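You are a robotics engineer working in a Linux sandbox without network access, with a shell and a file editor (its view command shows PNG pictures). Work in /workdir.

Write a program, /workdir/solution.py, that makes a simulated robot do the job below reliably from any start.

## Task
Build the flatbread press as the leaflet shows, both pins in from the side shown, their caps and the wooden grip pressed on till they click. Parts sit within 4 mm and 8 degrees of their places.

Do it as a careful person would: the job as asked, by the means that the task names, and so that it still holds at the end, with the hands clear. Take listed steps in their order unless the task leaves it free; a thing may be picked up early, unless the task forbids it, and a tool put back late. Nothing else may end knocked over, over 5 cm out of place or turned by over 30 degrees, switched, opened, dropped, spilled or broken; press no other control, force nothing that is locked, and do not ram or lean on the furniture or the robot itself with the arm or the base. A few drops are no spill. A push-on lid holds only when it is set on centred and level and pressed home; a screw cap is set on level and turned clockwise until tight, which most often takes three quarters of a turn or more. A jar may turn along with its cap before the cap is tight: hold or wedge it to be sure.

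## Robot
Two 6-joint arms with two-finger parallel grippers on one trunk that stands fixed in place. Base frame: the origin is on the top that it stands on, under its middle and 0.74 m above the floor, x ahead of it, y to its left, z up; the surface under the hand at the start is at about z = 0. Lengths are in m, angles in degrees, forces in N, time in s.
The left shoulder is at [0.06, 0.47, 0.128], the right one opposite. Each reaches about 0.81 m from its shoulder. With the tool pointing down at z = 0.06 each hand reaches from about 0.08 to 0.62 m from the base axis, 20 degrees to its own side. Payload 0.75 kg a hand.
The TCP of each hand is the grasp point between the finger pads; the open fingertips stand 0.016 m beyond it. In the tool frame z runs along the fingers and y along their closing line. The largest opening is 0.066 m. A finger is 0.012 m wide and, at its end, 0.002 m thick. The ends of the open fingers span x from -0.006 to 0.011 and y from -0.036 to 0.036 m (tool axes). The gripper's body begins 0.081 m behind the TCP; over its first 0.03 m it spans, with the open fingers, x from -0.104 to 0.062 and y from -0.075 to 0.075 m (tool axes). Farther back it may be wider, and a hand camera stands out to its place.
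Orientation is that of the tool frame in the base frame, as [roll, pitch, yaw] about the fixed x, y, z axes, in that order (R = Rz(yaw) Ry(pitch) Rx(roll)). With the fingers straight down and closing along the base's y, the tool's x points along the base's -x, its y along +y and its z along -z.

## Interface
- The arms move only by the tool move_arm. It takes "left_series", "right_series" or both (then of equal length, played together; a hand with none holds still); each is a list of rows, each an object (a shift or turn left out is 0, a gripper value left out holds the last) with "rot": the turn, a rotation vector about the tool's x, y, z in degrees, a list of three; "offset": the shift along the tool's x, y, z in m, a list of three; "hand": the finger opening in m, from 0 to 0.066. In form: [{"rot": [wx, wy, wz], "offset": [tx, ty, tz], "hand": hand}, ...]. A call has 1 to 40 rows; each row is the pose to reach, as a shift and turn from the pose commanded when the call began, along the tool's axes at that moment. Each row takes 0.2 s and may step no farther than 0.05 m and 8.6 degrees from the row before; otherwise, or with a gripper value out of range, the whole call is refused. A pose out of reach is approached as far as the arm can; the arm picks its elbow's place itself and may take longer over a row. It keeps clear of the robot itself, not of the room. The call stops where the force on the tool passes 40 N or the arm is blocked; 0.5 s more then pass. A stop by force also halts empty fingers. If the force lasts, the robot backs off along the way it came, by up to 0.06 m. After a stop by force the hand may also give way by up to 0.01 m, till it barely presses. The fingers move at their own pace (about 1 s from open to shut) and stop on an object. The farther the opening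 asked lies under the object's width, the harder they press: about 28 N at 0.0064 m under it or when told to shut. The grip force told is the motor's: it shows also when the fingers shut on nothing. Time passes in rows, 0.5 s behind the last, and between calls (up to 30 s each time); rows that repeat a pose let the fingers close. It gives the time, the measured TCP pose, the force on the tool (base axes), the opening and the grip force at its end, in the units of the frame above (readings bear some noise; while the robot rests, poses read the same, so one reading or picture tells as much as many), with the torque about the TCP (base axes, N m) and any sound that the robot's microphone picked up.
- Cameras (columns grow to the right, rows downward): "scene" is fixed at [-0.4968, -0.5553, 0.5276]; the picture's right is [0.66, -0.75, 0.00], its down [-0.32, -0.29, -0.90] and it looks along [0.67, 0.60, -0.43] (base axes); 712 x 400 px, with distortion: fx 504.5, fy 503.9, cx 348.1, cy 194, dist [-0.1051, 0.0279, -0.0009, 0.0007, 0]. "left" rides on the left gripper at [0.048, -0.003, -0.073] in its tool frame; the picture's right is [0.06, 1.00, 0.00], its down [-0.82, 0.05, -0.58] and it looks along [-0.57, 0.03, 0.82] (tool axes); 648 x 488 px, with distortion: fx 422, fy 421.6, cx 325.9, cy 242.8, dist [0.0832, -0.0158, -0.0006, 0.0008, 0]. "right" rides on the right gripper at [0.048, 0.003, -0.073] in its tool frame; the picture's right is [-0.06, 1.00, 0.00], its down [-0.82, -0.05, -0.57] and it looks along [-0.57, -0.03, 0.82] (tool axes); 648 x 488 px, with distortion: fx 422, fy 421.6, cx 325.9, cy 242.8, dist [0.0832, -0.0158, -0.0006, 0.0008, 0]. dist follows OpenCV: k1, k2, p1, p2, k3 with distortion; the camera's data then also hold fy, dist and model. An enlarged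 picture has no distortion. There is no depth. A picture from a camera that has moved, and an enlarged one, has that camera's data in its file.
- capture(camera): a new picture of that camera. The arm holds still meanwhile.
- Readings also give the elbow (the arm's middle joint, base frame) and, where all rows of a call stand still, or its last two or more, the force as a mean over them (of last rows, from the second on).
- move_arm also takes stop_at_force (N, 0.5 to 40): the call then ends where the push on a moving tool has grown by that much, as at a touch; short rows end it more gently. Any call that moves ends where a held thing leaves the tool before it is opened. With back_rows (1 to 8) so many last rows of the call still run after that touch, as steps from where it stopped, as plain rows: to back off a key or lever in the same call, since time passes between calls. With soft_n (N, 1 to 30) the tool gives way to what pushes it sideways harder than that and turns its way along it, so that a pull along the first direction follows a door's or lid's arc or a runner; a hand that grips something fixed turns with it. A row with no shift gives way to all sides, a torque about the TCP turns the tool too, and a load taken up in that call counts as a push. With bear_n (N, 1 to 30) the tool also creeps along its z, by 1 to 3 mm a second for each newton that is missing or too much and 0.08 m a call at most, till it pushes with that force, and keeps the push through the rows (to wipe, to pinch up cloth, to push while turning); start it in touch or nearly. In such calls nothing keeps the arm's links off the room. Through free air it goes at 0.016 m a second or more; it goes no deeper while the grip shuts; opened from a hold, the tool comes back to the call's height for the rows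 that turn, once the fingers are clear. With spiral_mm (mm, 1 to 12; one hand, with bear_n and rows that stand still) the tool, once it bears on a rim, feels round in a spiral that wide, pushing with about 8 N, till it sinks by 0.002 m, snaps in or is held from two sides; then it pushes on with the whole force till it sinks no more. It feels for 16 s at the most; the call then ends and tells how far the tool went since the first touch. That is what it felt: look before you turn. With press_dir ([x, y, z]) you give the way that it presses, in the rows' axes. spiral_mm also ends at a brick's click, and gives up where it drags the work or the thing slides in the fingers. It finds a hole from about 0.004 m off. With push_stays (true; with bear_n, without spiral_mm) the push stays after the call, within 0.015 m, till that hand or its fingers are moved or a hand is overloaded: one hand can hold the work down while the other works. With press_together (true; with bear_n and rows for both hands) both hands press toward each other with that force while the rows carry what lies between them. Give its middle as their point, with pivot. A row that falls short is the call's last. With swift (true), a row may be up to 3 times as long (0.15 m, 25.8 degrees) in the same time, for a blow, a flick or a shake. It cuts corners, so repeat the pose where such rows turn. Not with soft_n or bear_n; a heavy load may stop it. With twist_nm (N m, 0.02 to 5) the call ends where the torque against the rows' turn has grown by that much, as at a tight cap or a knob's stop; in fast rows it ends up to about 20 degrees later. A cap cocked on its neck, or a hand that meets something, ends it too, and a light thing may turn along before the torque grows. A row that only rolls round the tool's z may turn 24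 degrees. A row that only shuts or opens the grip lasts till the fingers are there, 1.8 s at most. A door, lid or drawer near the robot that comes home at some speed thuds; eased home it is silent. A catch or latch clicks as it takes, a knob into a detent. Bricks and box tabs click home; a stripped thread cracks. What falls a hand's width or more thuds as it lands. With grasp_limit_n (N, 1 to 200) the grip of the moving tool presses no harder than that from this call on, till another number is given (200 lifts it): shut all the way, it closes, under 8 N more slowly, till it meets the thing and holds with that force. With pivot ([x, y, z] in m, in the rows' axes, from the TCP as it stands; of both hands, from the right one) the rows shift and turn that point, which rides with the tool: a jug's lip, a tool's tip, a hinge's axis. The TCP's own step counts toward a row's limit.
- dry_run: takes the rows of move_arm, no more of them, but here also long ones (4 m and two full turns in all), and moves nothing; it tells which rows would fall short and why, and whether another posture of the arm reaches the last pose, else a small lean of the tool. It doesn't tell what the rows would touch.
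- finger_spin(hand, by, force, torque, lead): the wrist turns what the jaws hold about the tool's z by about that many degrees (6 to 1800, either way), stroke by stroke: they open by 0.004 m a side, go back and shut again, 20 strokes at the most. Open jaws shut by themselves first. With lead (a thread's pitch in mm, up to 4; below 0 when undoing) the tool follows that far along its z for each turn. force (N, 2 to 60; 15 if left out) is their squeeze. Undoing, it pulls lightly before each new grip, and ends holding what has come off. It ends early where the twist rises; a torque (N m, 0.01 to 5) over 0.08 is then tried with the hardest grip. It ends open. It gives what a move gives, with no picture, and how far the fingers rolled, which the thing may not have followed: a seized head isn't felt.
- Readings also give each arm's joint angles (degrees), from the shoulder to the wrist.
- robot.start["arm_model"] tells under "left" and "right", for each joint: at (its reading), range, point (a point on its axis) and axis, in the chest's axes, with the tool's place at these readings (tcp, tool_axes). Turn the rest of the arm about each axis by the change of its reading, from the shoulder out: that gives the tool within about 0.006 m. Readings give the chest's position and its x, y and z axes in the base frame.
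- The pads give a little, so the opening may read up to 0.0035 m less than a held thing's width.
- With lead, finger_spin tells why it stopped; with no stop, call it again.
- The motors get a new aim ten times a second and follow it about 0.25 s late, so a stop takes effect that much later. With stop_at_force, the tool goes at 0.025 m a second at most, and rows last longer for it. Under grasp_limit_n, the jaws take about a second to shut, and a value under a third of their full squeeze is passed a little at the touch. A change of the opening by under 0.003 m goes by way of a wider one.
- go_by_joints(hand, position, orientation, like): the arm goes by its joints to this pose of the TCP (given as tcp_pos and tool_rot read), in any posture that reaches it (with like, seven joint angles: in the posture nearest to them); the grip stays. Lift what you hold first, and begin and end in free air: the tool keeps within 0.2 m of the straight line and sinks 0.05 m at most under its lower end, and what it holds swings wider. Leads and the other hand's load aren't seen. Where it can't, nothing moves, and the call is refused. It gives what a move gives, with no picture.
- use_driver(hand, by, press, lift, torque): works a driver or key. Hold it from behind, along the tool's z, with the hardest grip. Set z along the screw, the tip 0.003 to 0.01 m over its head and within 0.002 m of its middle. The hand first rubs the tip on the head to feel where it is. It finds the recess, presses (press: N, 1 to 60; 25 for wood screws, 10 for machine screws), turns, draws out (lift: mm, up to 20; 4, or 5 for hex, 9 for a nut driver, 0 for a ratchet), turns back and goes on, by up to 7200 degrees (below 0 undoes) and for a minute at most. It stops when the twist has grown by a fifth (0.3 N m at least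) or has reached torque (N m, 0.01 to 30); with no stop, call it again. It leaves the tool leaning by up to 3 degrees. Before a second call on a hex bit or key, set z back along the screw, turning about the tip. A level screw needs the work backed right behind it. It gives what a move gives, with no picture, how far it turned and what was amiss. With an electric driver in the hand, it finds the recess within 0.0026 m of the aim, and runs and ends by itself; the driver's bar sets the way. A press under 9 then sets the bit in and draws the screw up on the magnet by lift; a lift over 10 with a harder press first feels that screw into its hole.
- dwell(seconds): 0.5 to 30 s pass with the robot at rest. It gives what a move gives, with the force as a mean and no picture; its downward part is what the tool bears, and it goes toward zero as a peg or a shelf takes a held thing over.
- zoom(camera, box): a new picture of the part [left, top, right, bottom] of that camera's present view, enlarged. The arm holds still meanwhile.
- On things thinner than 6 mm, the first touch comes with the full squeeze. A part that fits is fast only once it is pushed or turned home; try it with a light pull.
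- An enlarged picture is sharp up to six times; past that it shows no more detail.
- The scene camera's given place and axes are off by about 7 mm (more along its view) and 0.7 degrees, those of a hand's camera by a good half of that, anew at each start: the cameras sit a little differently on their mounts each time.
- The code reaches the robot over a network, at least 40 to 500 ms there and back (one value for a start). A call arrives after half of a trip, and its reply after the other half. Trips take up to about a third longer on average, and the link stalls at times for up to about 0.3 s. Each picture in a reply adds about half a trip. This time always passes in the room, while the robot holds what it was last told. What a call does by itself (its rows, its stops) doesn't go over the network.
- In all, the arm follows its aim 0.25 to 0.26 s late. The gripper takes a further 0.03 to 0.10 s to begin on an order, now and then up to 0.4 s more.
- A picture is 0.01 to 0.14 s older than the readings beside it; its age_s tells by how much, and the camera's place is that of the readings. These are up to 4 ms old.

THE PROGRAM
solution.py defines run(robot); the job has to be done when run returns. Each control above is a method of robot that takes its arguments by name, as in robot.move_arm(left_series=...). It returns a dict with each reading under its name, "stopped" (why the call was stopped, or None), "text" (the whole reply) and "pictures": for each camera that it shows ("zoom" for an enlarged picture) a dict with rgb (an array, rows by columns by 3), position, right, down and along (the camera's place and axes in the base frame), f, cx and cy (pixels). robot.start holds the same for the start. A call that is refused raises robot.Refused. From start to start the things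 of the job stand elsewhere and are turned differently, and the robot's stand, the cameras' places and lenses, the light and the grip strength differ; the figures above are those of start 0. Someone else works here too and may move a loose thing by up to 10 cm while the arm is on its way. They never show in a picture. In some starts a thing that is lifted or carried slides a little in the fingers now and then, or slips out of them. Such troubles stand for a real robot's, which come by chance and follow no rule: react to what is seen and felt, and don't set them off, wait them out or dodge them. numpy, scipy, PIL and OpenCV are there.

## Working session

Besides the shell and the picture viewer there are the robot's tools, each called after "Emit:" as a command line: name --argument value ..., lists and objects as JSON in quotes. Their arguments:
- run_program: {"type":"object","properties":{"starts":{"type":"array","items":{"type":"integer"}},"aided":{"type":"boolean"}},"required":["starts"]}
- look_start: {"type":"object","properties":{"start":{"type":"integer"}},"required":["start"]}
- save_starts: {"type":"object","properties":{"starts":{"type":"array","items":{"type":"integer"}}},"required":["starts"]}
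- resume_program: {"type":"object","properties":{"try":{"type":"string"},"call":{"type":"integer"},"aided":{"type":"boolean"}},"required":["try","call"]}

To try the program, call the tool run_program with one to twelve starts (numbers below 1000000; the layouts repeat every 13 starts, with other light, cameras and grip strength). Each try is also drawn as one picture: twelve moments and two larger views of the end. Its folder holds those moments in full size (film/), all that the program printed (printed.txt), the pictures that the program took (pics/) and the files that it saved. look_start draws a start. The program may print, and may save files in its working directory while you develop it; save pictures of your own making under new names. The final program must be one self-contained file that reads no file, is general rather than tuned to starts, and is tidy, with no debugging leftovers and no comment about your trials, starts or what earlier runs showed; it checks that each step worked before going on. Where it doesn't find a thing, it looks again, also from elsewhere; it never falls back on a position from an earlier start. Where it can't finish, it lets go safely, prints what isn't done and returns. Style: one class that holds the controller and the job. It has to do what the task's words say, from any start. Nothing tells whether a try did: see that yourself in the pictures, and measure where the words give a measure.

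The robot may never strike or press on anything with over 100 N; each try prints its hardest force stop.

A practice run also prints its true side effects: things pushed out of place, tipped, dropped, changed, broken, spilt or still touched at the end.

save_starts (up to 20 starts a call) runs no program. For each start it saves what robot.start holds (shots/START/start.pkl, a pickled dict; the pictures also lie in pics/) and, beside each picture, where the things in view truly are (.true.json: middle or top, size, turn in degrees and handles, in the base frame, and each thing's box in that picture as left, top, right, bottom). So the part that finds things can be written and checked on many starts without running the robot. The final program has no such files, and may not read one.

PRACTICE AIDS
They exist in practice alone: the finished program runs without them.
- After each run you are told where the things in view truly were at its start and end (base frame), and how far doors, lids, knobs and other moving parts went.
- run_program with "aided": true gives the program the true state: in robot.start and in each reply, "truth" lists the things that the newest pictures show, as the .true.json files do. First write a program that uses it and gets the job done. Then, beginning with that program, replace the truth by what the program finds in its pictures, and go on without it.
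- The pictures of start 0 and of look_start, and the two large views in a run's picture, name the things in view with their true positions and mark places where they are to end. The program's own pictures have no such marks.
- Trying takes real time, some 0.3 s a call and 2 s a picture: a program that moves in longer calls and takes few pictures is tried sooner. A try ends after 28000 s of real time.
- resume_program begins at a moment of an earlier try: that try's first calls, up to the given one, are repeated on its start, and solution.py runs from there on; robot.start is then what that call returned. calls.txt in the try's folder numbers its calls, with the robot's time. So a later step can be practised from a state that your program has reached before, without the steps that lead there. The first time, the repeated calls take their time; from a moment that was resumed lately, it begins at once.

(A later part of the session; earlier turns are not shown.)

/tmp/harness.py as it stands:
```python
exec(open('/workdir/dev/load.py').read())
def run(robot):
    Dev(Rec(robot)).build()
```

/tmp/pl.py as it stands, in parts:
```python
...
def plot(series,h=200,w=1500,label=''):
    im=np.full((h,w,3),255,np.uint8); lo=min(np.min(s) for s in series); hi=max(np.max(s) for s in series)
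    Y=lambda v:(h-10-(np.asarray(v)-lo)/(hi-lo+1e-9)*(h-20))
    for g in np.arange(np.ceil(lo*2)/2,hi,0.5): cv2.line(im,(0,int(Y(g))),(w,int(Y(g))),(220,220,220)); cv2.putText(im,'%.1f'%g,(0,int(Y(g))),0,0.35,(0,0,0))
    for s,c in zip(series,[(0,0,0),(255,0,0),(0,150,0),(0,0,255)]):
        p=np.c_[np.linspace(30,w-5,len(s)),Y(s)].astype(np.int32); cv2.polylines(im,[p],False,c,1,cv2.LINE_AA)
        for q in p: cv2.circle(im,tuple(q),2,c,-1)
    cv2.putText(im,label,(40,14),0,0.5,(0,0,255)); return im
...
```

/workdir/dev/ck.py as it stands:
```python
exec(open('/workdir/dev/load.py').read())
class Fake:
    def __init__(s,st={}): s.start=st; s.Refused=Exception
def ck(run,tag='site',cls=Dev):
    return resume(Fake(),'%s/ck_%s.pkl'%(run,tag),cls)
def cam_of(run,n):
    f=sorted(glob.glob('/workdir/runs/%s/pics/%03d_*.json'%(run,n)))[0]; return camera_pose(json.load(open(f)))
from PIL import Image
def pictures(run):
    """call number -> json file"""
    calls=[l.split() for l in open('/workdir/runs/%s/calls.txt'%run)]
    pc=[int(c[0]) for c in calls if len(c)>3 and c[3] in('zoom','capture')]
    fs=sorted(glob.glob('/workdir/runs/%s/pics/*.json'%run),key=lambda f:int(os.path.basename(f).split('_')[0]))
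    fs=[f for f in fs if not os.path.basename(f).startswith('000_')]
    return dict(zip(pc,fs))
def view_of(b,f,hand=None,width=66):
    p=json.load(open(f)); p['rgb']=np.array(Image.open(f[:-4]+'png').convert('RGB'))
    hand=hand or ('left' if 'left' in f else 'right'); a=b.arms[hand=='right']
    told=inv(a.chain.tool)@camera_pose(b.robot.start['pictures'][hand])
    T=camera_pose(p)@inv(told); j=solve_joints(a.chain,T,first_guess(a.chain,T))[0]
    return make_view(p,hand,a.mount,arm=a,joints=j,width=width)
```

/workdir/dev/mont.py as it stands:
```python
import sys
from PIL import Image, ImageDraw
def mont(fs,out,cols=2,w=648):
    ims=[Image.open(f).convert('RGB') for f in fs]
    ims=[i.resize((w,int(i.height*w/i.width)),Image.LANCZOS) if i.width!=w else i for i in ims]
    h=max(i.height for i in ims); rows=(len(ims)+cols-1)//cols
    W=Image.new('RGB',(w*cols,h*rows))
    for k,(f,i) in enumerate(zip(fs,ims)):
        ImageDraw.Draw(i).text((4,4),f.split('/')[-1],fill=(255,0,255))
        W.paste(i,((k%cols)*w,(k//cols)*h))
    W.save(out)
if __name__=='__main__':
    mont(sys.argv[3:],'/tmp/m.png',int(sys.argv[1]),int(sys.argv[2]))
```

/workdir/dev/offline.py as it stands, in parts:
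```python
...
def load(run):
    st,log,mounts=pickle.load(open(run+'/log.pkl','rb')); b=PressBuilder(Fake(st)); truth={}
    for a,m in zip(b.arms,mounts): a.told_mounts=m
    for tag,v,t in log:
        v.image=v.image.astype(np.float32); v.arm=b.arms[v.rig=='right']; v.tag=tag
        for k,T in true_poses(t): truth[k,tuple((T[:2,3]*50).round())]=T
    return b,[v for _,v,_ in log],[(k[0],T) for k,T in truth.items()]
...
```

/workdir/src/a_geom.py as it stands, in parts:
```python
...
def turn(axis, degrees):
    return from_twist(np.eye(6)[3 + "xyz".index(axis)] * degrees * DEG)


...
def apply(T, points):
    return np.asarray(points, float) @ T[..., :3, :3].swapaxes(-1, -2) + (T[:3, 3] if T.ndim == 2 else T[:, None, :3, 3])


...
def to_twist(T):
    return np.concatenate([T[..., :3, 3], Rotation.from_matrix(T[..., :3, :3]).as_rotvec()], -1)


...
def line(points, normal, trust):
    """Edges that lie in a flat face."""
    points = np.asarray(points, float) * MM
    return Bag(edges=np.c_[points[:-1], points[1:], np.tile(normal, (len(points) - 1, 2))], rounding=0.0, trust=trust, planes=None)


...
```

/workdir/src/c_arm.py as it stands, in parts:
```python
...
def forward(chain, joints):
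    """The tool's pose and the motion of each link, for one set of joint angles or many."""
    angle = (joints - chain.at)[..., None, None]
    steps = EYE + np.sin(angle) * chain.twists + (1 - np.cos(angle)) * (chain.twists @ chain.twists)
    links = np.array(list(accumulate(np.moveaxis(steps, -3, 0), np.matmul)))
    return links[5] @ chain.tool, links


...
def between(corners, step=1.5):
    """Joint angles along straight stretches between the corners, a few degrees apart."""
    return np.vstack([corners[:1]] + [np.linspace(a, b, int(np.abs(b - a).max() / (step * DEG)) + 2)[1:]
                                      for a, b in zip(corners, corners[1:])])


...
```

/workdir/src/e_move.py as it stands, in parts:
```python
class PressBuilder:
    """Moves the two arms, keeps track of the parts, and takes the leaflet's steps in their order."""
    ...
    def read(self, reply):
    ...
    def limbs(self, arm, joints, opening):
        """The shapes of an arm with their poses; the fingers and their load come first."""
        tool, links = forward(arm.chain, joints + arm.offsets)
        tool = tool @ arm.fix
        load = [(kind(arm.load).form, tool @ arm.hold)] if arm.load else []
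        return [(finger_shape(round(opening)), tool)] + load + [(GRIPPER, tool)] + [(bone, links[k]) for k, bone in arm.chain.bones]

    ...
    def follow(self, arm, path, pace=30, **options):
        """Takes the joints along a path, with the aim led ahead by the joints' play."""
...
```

```bash
cd /workdir; cat > /tmp/a.py <<'E'
exec(open('/workdir/dev/ck.py').read())
start,out=pickle.load(open('runs/034_start28/probe.pkl','rb'))
b=PressBuilder(Fake(start)); b.places={}; b.floor=-1; arm,other=b.arms
print([(o[2]/DEG).round(0).tolist() for o in out if 'joint 6' in o[4]][:8], Counter:=set(re.findall('joint \d',''.join(o[4] for o in out))))
print([re.findall(r'row [\d, ]+\(',o[4])[0] for o in out if 'joint 6' in o[4]][:8], arm.joints/DEG)
rows=[r for r in pickle.load(open('/tmp/rows.pkl','rb')) if r[0]=='own']
import matplotlib; matplotlib.use('Agg'); import matplotlib.pyplot as plt
fig,ax=plt.subplots(1,3,figsize=(18,7))
allp=[]
for r in rows:
    j=r[4]*DEG; limbs=b.limbs(arm,j[None],66); p=np.vstack([apply(T[0],f.skin) for f,T in limbs[:2]])
    a=-j[0]; q=(p-(0.06,0.47,0))@turn('z',a)[:3,:3]/MM; allp.append(q)
ok=np.vstack([q for q,r in zip(allp,rows) if not r[1]])
ax[0].plot(np.hypot(ok[:,0],ok[:,1]),ok[:,2],'.',ms=1,c='g')
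m=np.abs(ok[:,1])<30; ax[1].plot(ok[m,0],ok[m,2],'.',ms=1,c='g')
m=(ok[:,2]>60)&(ok[:,2]<170); ax[2].plot(ok[m,0],ok[m,1],'.',ms=1,c='g')
for q,r in zip(allp,rows):
    if r[1] and r[2]<12:
        k=np.hypot(q[:,0],q[:,1]).argmin(); ax[0].plot(np.hypot(*q[k,:2]),q[k,2],'rx'); ax[2].plot(*q[k,:2],'rx')
for a in ax: a.set_aspect('equal'); a.grid()
ax[0].set_xlim(0,200); ax[1].set_xlim(-50,200); ax[2].set_xlim(-100,150); ax[2].set_ylim(-150,150)
plt.tight_layout(); plt.savefig('/tmp/m.png',dpi=80)
E
python3 /tmp/a.py
```

```text
[[58.0, -24.0, 163.0, -41.0, 22.0, -115.0], [81.0, -24.0, 160.0, -17.0, 56.0, -97.0], [71.0, -15.0, 140.0, 8.0, 59.0, -127.0], [124.0, -27.0, 165.0, -41.0, 37.0, -84.0], [44.0, -27.0, 150.0, -1.0, 56.0, -140.0], [114.0, -33.0, 144.0, -20.0, 83.0, -88.0], [70.0, 1.0, 141.0, 13.0, 67.0, -164.0], [63.0, -25.0, 158.0, 7.0, 50.0, -127.0]] {'joint 6'}
['row 12, 13, 14 (', 'row 13, 14 (', 'row 13, 14 (', 'row 11, 12, 13, 14 (', 'row 13, 14 (', 'row 12, 13, 14 (', 'row 11, 12, 13, 14 (', 'row 13, 14 ('] [ 37.589  -3.644  80.933   0.07  103.846  37.487]/tmp/a.py:4: SyntaxWarning: invalid escape sequence '\d'
  print([(o[2]/DEG).round(0).tolist() for o in out if 'joint 6' in o[4]][:8], Counter:=set(re.findall('joint \d',''.join(o[4] for o in out))))
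Traceback (most recent call last):
  File "/tmp/a.py", line 7, in <module>
    import matplotlib; matplotlib.use('Agg'); import matplotlib.pyplot as plt
    ^^^^^^^^^^^^^^^^^
ModuleNotFoundError: No module named 'matplotlib'
```

View /tmp/m.png

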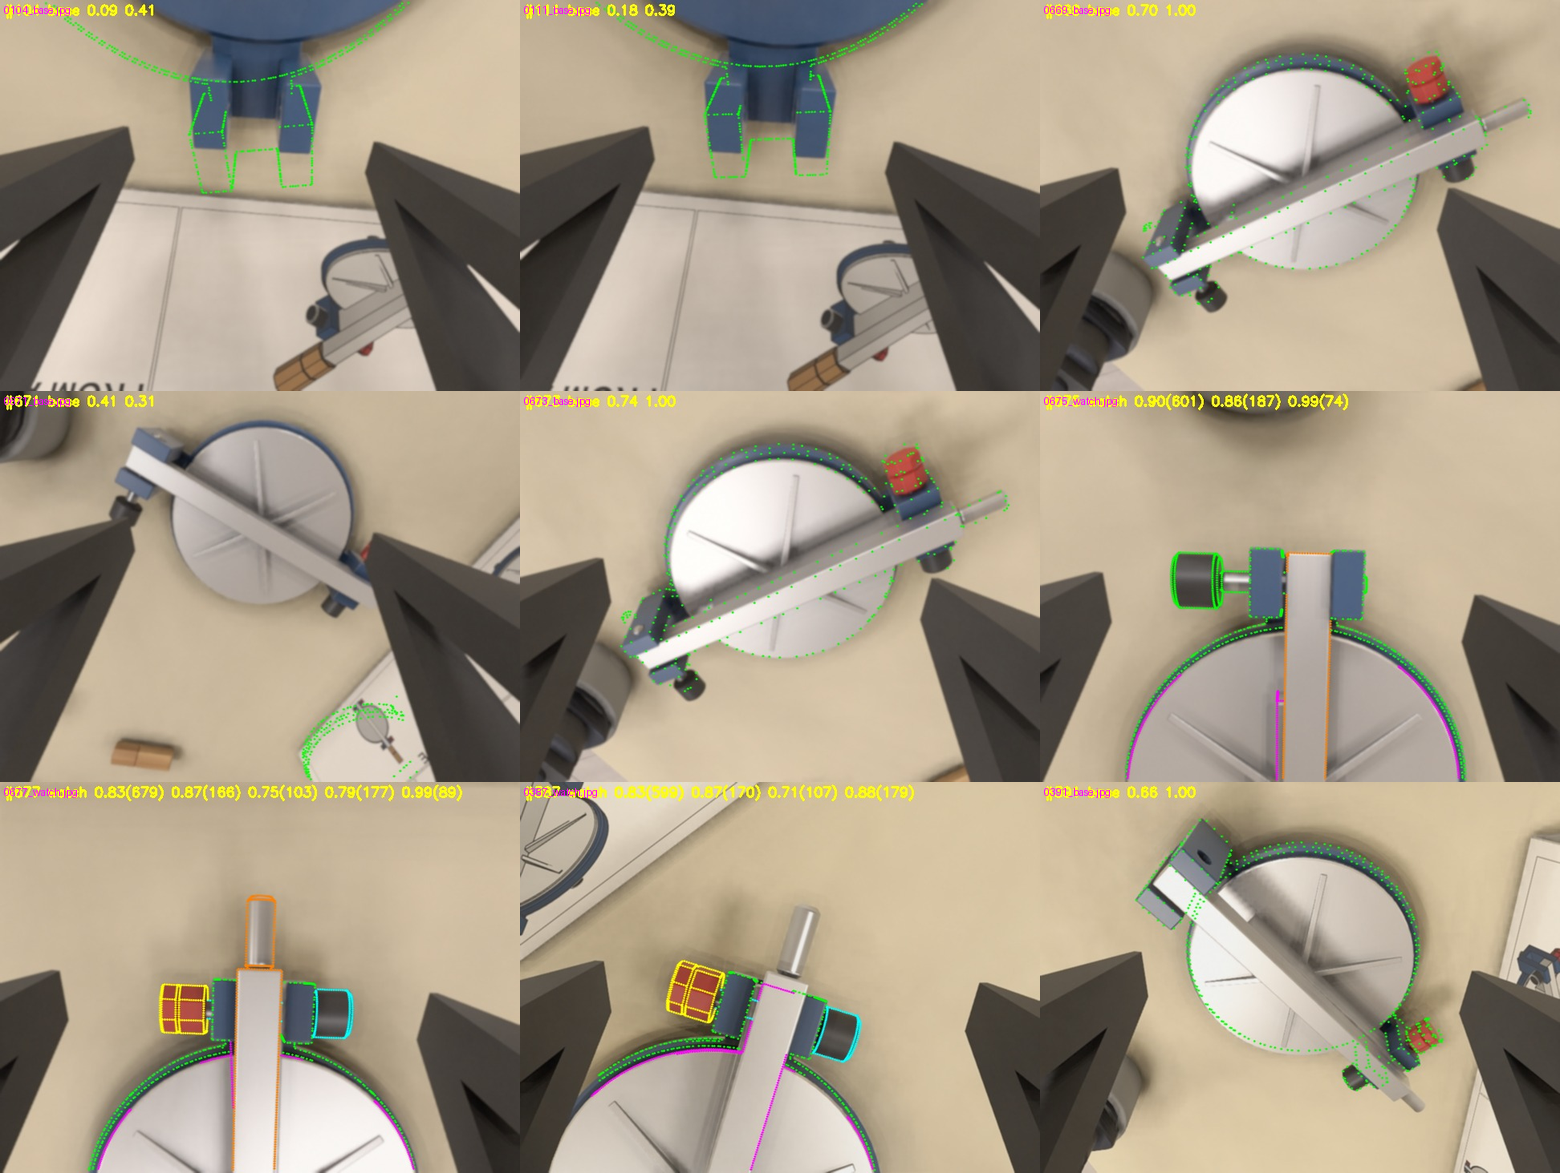

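```bash
cd /workdir; cat > /tmp/a.py <<'E'
exec(open('/workdir/dev/ck.py').read())
start,out=pickle.load(open('runs/034_start28/probe.pkl','rb'))
b=PressBuilder(Fake(start)); b.places={}; b.floor=-1; arm,other=b.arms
rows=[r for r in pickle.load(open('/tmp/rows.pkl','rb')) if r[0]=='own']
allp=[]
for r in rows:
    j=r[4]*DEG; limbs=b.limbs(arm,j[None],66); p=np.vstack([apply(T[0],f.skin) for f,T in limbs[:2]])
    allp.append((p-(0.06,0.47,0))@turn('z',-r[4][0])[:3,:3]/MM)
im=np.full((700,1500,3),255,np.uint8)
def dots(x,y,x0,y0,c,r=1):
    for a,b_ in zip(np.atleast_1d(x),np.atleast_1d(y)):
        if abs(a)<170: cv2.circle(im,(int(x0+2*a),int(y0-2*b_)),r,c,-1)
for x0,y0 in((20,680),(450,680),(1100,350)):
    for k in range(-150,351,50):
        cv2.line(im,(x0-20,y0-2*k),(x0+340,y0-2*k),(220,220,220)); 
        if 0<=k<=150: cv2.line(im,(x0+2*k,0),(x0+2*k,700),(220,220,220))
ok=np.vstack([q for q,r in zip(allp,rows) if not r[1]])
dots(np.hypot(ok[:,0],ok[:,1]),ok[:,2],20,680,(0,160,0))
m=np.abs(ok[:,1])<30; dots(ok[m,0],ok[m,2],450,680,(0,160,0))
m=(ok[:,2]>60)&(ok[:,2]<170); dots(ok[m,0],ok[m,1],1100,350,(0,160,0))
for q,r in zip(allp,rows):
    if r[1] and r[2]<16:
        k=np.hypot(q[:,0],q[:,1]).argmin(); dots(np.hypot(*q[k,:2]),q[k,2],20,680,(0,0,255),4); dots(*q[k,:2],1100,350,(0,0,255),4)
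cv2.imwrite('/tmp/m.png',im)
E
python3 /tmp/a.py
```

```text
(no output)
```

View /tmp/m.png

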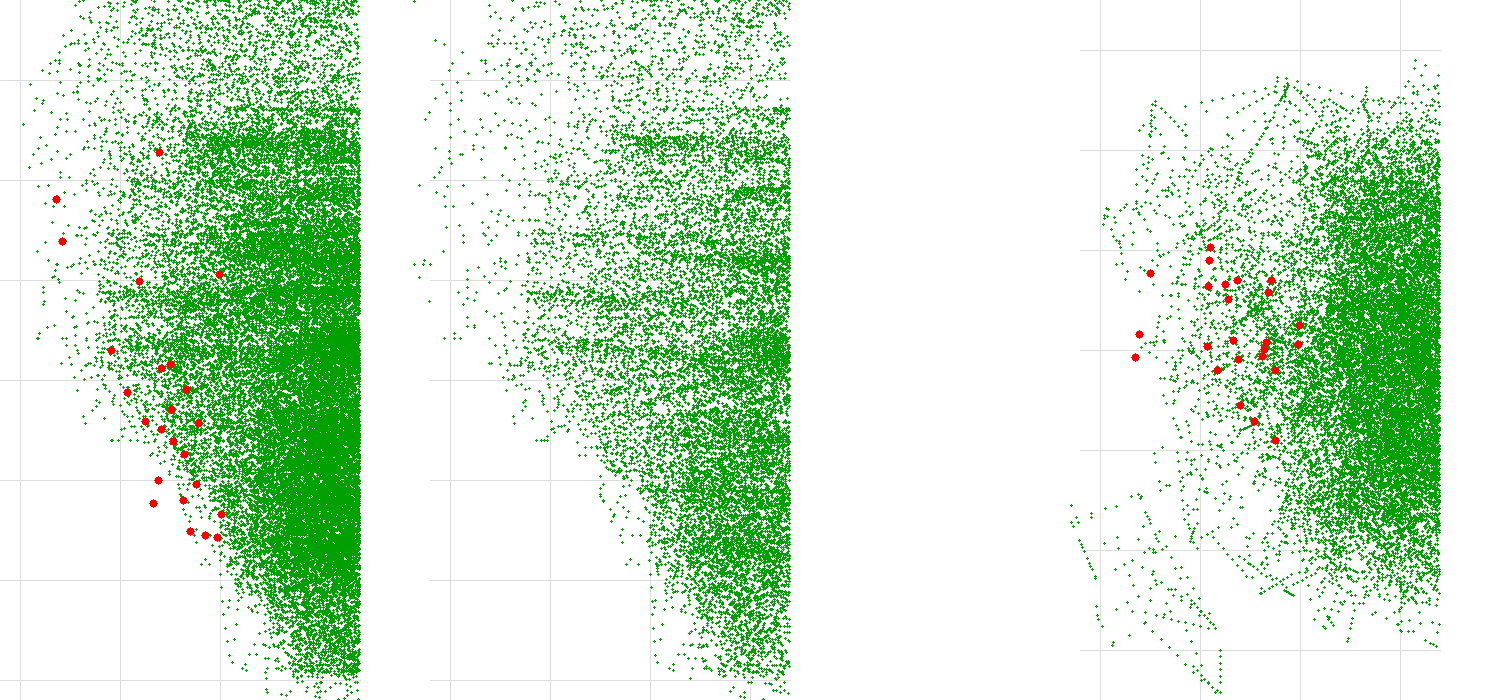

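```bash
cd /workdir; cat > /tmp/a.py <<'E'
exec(open('/workdir/dev/ck.py').read())
rows=[r for r in pickle.load(open('/tmp/rows.pkl','rb')) if r[0]=='own']
bad=np.array([r[1] for r in rows]); sh=np.array([r[2] for r in rows]); G=np.array([r[7] for r in rows])
res=[]
for a in range(-120,21,10):
  for b_ in range(a,21,10):
    for xo in (-20,0,20):
      for yw in (0,20,40):
        P=apply(G,np.array([(xo,y,z) for z in np.arange(a,b_+1,5) for y in {-yw,0,yw}])*MM)/MM-(60,470,0)
        for h in range(0,131,10):
            d=np.sqrt(P[...,0]**2+P[...,1]**2+np.maximum(P[...,2]-h,0)**2).min(1)
            o=np.argsort(d); err=np.cumsum(~bad[o])+(bad.sum()-np.cumsum(bad[o])); k=err.argmin()
            res.append((err[k],a,b_,xo,yw,h,round(d[o][k]),d))
res.sort(key=lambda r:r[0])
for r in res[:8]: print(r[:7])
d=res[0][7]; D=res[0][6]
for k in np.flatnonzero((d<=D+0.5)!=bad): print(bad[k],round(d[k]),sh[k],rows[k][4].round(0),round(rows[k][3]),np.round(rows[k][5]),np.round(rows[k][6]))
E
python3 /tmp/a.py
```

```text
(np.int64(14), -120, -90, 0, 20, 50, 160)
(np.int64(14), -110, -90, 0, 20, 50, 160)
(np.int64(15), -120, -90, 0, 40, 30, 159)
(np.int64(15), -120, -90, 0, 40, 40, 152)
(np.int64(15), -120, -90, 0, 40, 50, 150)
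(np.int64(15), -120, -80, 0, 40, 20, 158)
(np.int64(15), -120, -80, 0, 40, 30, 154)
(np.int64(15), -120, -80, 0, 40, 40, 151)
True 174 7.0 [ 14. -24. 158.   1.  38. 174.] -1 [163.  56.] [37. -1. 80. 55.]
True 174 7.0 [ 54. -17. 147.   4.  76. -23.] 23 [101.  85.] [23. 27. 80. 80.]
False 160 0.0 [ 77. -68. 164. -40.  64.  93.] 5 [73. 62.] [19.  5. 72. 80.]
True 166 8.0 [112. -19. 160. -43.  34. -13.] 5 [128. 110.] [ 5. 30. 80. 55.]
True 167 6.0 [ 46. -24. 151. -19.  69.  78.] 16 [71. 77.] [16. 19. 80. 80.]
False 150 0.0 [103. -43. 159.  -6.  58.  37.] 13 [81. 68.] [18. 13. 80. 74.]
True 179 23.0 [ 12. -14. 144.   3.  75.  98.] 14 [85. 88.] [14. 33. 80. 80.]
True 187 8.0 [ 58. -16. 144.   2.  72.  46.] 31 [ 89. 102.] [31. 47. 80. 80.]
True 162 4.0 [ 66. -11. 151.  25.  56.  42.] 2 [93. 95.] [ 2. 18. 80. 76.]
False 153 0.0 [ 50. -15. 159. -41.  50. 102.] 19 [99. 87.] [19. 19. 80. 51.]
True 192 14.0 [110.  -4. 140.  -7.  82. 172.] 27 [126.  90.] [27. 51. 80. 80.]
False 155 0.0 [ 61. -16. 156.  23.  57. -36.] 7 [122.  85.] [ 7. 10. 80. 59.]
True 162 25.0 [ 92. -29. 163.   4.  31. 168.] -15 [159.  38.] [ 33. -15.  80.  42.]
False 149 0.0 [ 94. -45. 160.  -8.  56.  36.] 8 [84. 62.] [19.  8. 80. 72.]
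True 202 14.0 [  6. -18. 157.  18.  22. 147.] 18 [202.  84.] [65. 18. 80. 60.]
```

```bash
cd /workdir; cat > solution.py <<'E'
exec(open('/workdir/dev/load.py').read())
def run(robot):
    b=PressBuilder(robot); arm=b.arms[0]; real=robot.move_arm
    class R:
        def move_arm(s,**k):
            r=real(**k); print('   ',r['stopped'],r['left_joint angles'],r['left_contact_force'],[l[20:] for l in r['text'].split('\n') if 'short' in l]); return r
    b.robot=R()
    def dry(j):
        v=to_twist(inv(forward(arm.chain,arm.aim)[0])@forward(arm.chain,np.array(j)*DEG)[0])
        print('  dry',j,robot.dry_run(left_series=[{'offset':v[:3].tolist(),'rot':(v[3:]/DEG).tolist()}])['text'][:230])
    def go(j): print('go',j); b.follow(arm,between(np.array([arm.joints,np.array(j)*DEG]))[1:],rest=2)
    go([49,-31,141,-11,79,-38])
    for j in ([34,-31,153,6,55,-61],[36,-23,157,8,42,-62],[41,-28,151,1,56,-52],[41,-21,155,1,44,-52],[46,-25,148,-4,58,-44],[46,-18,153,-4,47,-44],[42,-23,157,2,43,-54],[63,-28,159,-4,49,-28]): dry(j)
    go([46,-25,148,-4,58,-44]); go([41,-28,151,1,56,-52]); go([34,-31,153,6,55,-61])
    go([49,-31,141,-11,79,-38])
    print('direct'); go([33,-45,149,0,72,-43]); go([34,-31,153,6,55,-61])
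E
```

```text
(no output)
```

Emit:
run_program --starts '[28]'

```text
start 28: the program ran to its end; ended at 17 s after 15 calls; force stops 0; side effects: none; picture: runs/035_start28/film.png
truly, at the start (base frame, m): press base middle [0.194, -0.005, 0.033], turned 87.0 degrees; press plate middle [0.123, -0.289, 0.013], turned -104.0 degrees; press lever middle [0.127, 0.145, 0.008], turned 97.0 degrees; hinge pin middle [0.242, 0.326, 0.016], turned 180.0 degrees; hinge pin middle [0.178, 0.326, 0.016], turned 180.0 degrees; wooden grip middle [-0.041, 0.261, 0.012], turned 124.0 degrees; pin cap middle [0.262, -0.176, 0.01], turned -166.0 degrees; pin cap middle [0.324, -0.174, 0.01], turned -159.0 degrees
truly, at the end (base frame, m): press base middle [0.194, -0.005, 0.033], turned 87.0 degrees; press plate middle [0.123, -0.289, 0.013], turned -104.0 degrees; press lever middle [0.127, 0.145, 0.008], turned 97.0 degrees; hinge pin middle [0.242, 0.326, 0.016], turned 180.0 degrees; hinge pin middle [0.178, 0.326, 0.016], turned 180.0 degrees; wooden grip middle [-0.041, 0.261, 0.012], turned 124.0 degrees; pin cap middle [0.262, -0.176, 0.01], turned -166.0 degrees; pin cap middle [0.324, -0.174, 0.01], turned -159.0 degrees
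e arm would meet the robot's body; short by 0.004 m and 1.0 degrees; no clear posture reaches the last pose from here; it does with the tool turned by [1.0, 15.0, -2.0] degrees about the
  dry [36, -23, 157, 8, 42, -62] left hand would fall short: row 1 (row 1: the arm would meet the robot's body; short by 0.036 m and 7.0 degrees; no clear posture reaches the last pose from here; it does with the tool turned by [11.0, 10.0, -1.0] degrees about th
  dry [41, -28, 151, 1, 56, -52] every row is in reach
  dry [41, -21, 155, 1, 44, -52] left hand would fall short: row 1 (row 1: the arm would meet the robot's body; short by 0.026 m and 4.0 degrees; no clear posture reaches the last pose from here; it does with the tool turned by [1.0, 15.0, -1.0] degrees about the
  dry [46, -25, 148, -4, 58, -44] every row is in reach
  dry [46, -18, 153, -4, 47, -44] left hand would fall short: row 1 (row 1: the arm would meet the robot's body; short by 0.022 m and 2.0 degrees; no clear posture reaches the last pose from here; it does with the tool turned by [1.0, 15.0, 1.0] degrees about the 
  dry [42, -23, 157, 2, 43, -54] left hand would fall short: row 1 (row 1: the arm would meet the robot's body; short by 0.049 m and 8.0 degrees; no clear posture reaches the last pose from here; it does with the tool turned by [11.0, 10.0, 0.0] degrees about the
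  dry [63, -28, 159, -4, 49, -28] left hand would fall short: row 1 (row 1: the arm would meet the robot's body; short by 0.088 m and 9.0 degrees; no clear posture reaches the last pose from here; it does with the tool turned by [11.0, 10.0, 1.0] degrees about the
go [46, -25, 148, -4, 58, -44]
    None [46.4, -24.6, 0.0, 148.1, -4.1, 57.8, -44.0] [-1.1, -2.4, 4.1] []
go [41, -28, 151, 1, 56, -52]
    None [41.5, -28.5, 0.0, 151.4, 0.8, 55.3, -51.6] [4.3, -4.7, 1.5] []
go [34, -31, 153, 6, 55, -61]
    None [38.1, -29.7, 0.0, 152.1, 3.3, 55.1, -55.9] [3.5, -4.9, 0.8] ["ch, approached as far as the arm can: row 1 (row 1: the arm would meet the robot's body; short by 0.004 m and 2.0 degrees)"]
go [49, -31, 141, -11, 79, -38]
    None [48.2, -31.8, 0.0, 141.6, -11.1, 78.8, -38.8] [1.5, 2.2, -5.5] []
direct
go [33, -45, 149, 0, 72, -43]
    None [33.2, -45.4, 0.0, 148.7, 0.2, 72.0, -42.9] [2.2, -3.0, 3.8] []
go [34, -31, 153, 6, 55, -61]
    None [33.8, -37.1, 0.0, 151.3, 3.7, 62.3, -52.9] [0.3, -0.5, 2.8] ["ch, approached as far as the arm can: row 2 (row 2: the arm would meet the robot's body; short by 0.004 m and 1.0 degrees)"]
```

```bash
cd /workdir; cp /tmp/harness.py solution.py; cat runs/035_start28/printed.txt | cut -c1-260
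```

```text
go [49, -31, 141, -11, 79, -38]
    None [49.4, -31.6, 0.0, 141.3, -11.2, 78.8, -37.5] [3.7, -5.6, 1.4] []
  dry [34, -31, 153, 6, 55, -61] left hand would fall short: row 1 (row 1: the arm would meet the robot's body; short by 0.004 m and 1.0 degrees; no clear posture reaches the last pose from here; it does with the tool turned by [1.0, 15.0, -2.0] degrees about 
  dry [36, -23, 157, 8, 42, -62] left hand would fall short: row 1 (row 1: the arm would meet the robot's body; short by 0.036 m and 7.0 degrees; no clear posture reaches the last pose from here; it does with the tool turned by [11.0, 10.0, -1.0] degrees about
  dry [41, -28, 151, 1, 56, -52] every row is in reach
  dry [41, -21, 155, 1, 44, -52] left hand would fall short: row 1 (row 1: the arm would meet the robot's body; short by 0.026 m and 4.0 degrees; no clear posture reaches the last pose from here; it does with the tool turned by [1.0, 15.0, -1.0] degrees about 
  dry [46, -25, 148, -4, 58, -44] every row is in reach
  dry [46, -18, 153, -4, 47, -44] left hand would fall short: row 1 (row 1: the arm would meet the robot's body; short by 0.022 m and 2.0 degrees; no clear posture reaches the last pose from here; it does with the tool turned by [1.0, 15.0, 1.0] degrees about 
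  dry [42, -23, 157, 2, 43, -54] left hand would fall short: row 1 (row 1: the arm would meet the robot's body; short by 0.049 m and 8.0 degrees; no clear posture reaches the last pose from here; it does with the tool turned by [11.0, 10.0, 0.0] degrees about 
  dry [63, -28, 159, -4, 49, -28] left hand would fall short: row 1 (row 1: the arm would meet the robot's body; short by 0.088 m and 9.0 degrees; no clear posture reaches the last pose from here; it does with the tool turned by [11.0, 10.0, 1.0] degrees about
go [46, -25, 148, -4, 58, -44]
    None [46.4, -24.6, 0.0, 148.1, -4.1, 57.8, -44.0] [-1.1, -2.4, 4.1] []
go [41, -28, 151, 1, 56, -52]
    None [41.5, -28.5, 0.0, 151.4, 0.8, 55.3, -51.6] [4.3, -4.7, 1.5] []
go [34, -31, 153, 6, 55, -61]
    None [38.1, -29.7, 0.0, 152.1, 3.3, 55.1, -55.9] [3.5, -4.9, 0.8] ["ch, approached as far as the arm can: row 1 (row 1: the arm would meet the robot's body; short by 0.004 m and 2.0 degrees)"]
go [49, -31, 141, -11, 79, -38]
    None [48.2, -31.8, 0.0, 141.6, -11.1, 78.8, -38.8] [1.5, 2.2, -5.5] []
direct
go [33, -45, 149, 0, 72, -43]
    None [33.2, -45.4, 0.0, 148.7, 0.2, 72.0, -42.9] [2.2, -3.0, 3.8] []
go [34, -31, 153, 6, 55, -61]
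    None [33.8, -37.1, 0.0, 151.3, 3.7, 62.3, -52.9] [0.3, -0.5, 2.8] ["ch, approached as far as the arm can: row 2 (row 2: the arm would meet the robot's body; short by 0.004 m and 1.0 degrees)"]
```

```bash
cd /workdir; sed -n 70,76p runs/032_start34/printed.txt | cut -c1-200; ls runs/032_start34/ov | awk -F_ '($1>430 && $1<445)' | tr '\n' ' ';  ls runs/032_start36/ov | awk -F_ '($1>178 && $1<216)' | tr '\n' ' '; python3 dev/mont.py 3 520 runs/032_start34/ov/044[01]_watch.jpg runs/032_start36/ov/0190_low_pin.jpg runs/032_start36/ov/0194_low_pin.jpg runs/032_start36/ov/020*_low_pin.jpg
```

```text
Trouble: the high pin can't be picked up.
#433 LET GO [None, None]
#435 review
#439 judge lever 0.81(85) [ 0.2 -0.5 -0. ] swing 0.6
#441 judge low cap 0.93(142) [ 1.2 -0.2 -0.2] low pin 0.49(143) [-3.2 -0.2 -0.9] lever 0.80(196) [ 0.2 -0.3  0. ] plate 1.00(85) [ 0.9 -2.   0.2] swing -2.4
Trouble: the low pin isn't in its seat.
#441 LET GO [None, None]
0437_base.jpg 0439_watch.jpg 0441_watch.jpg 0182_low_pin.jpg 0185_base.jpg 0187_watch.jpg 0190_low_pin.jpg 0192_low_pin.jpg 0194_low_pin.jpg 0196_low_pin.jpg 0198_low_pin.jpg 0200_low_pin.jpg 0202_low_pin.jpg 
```

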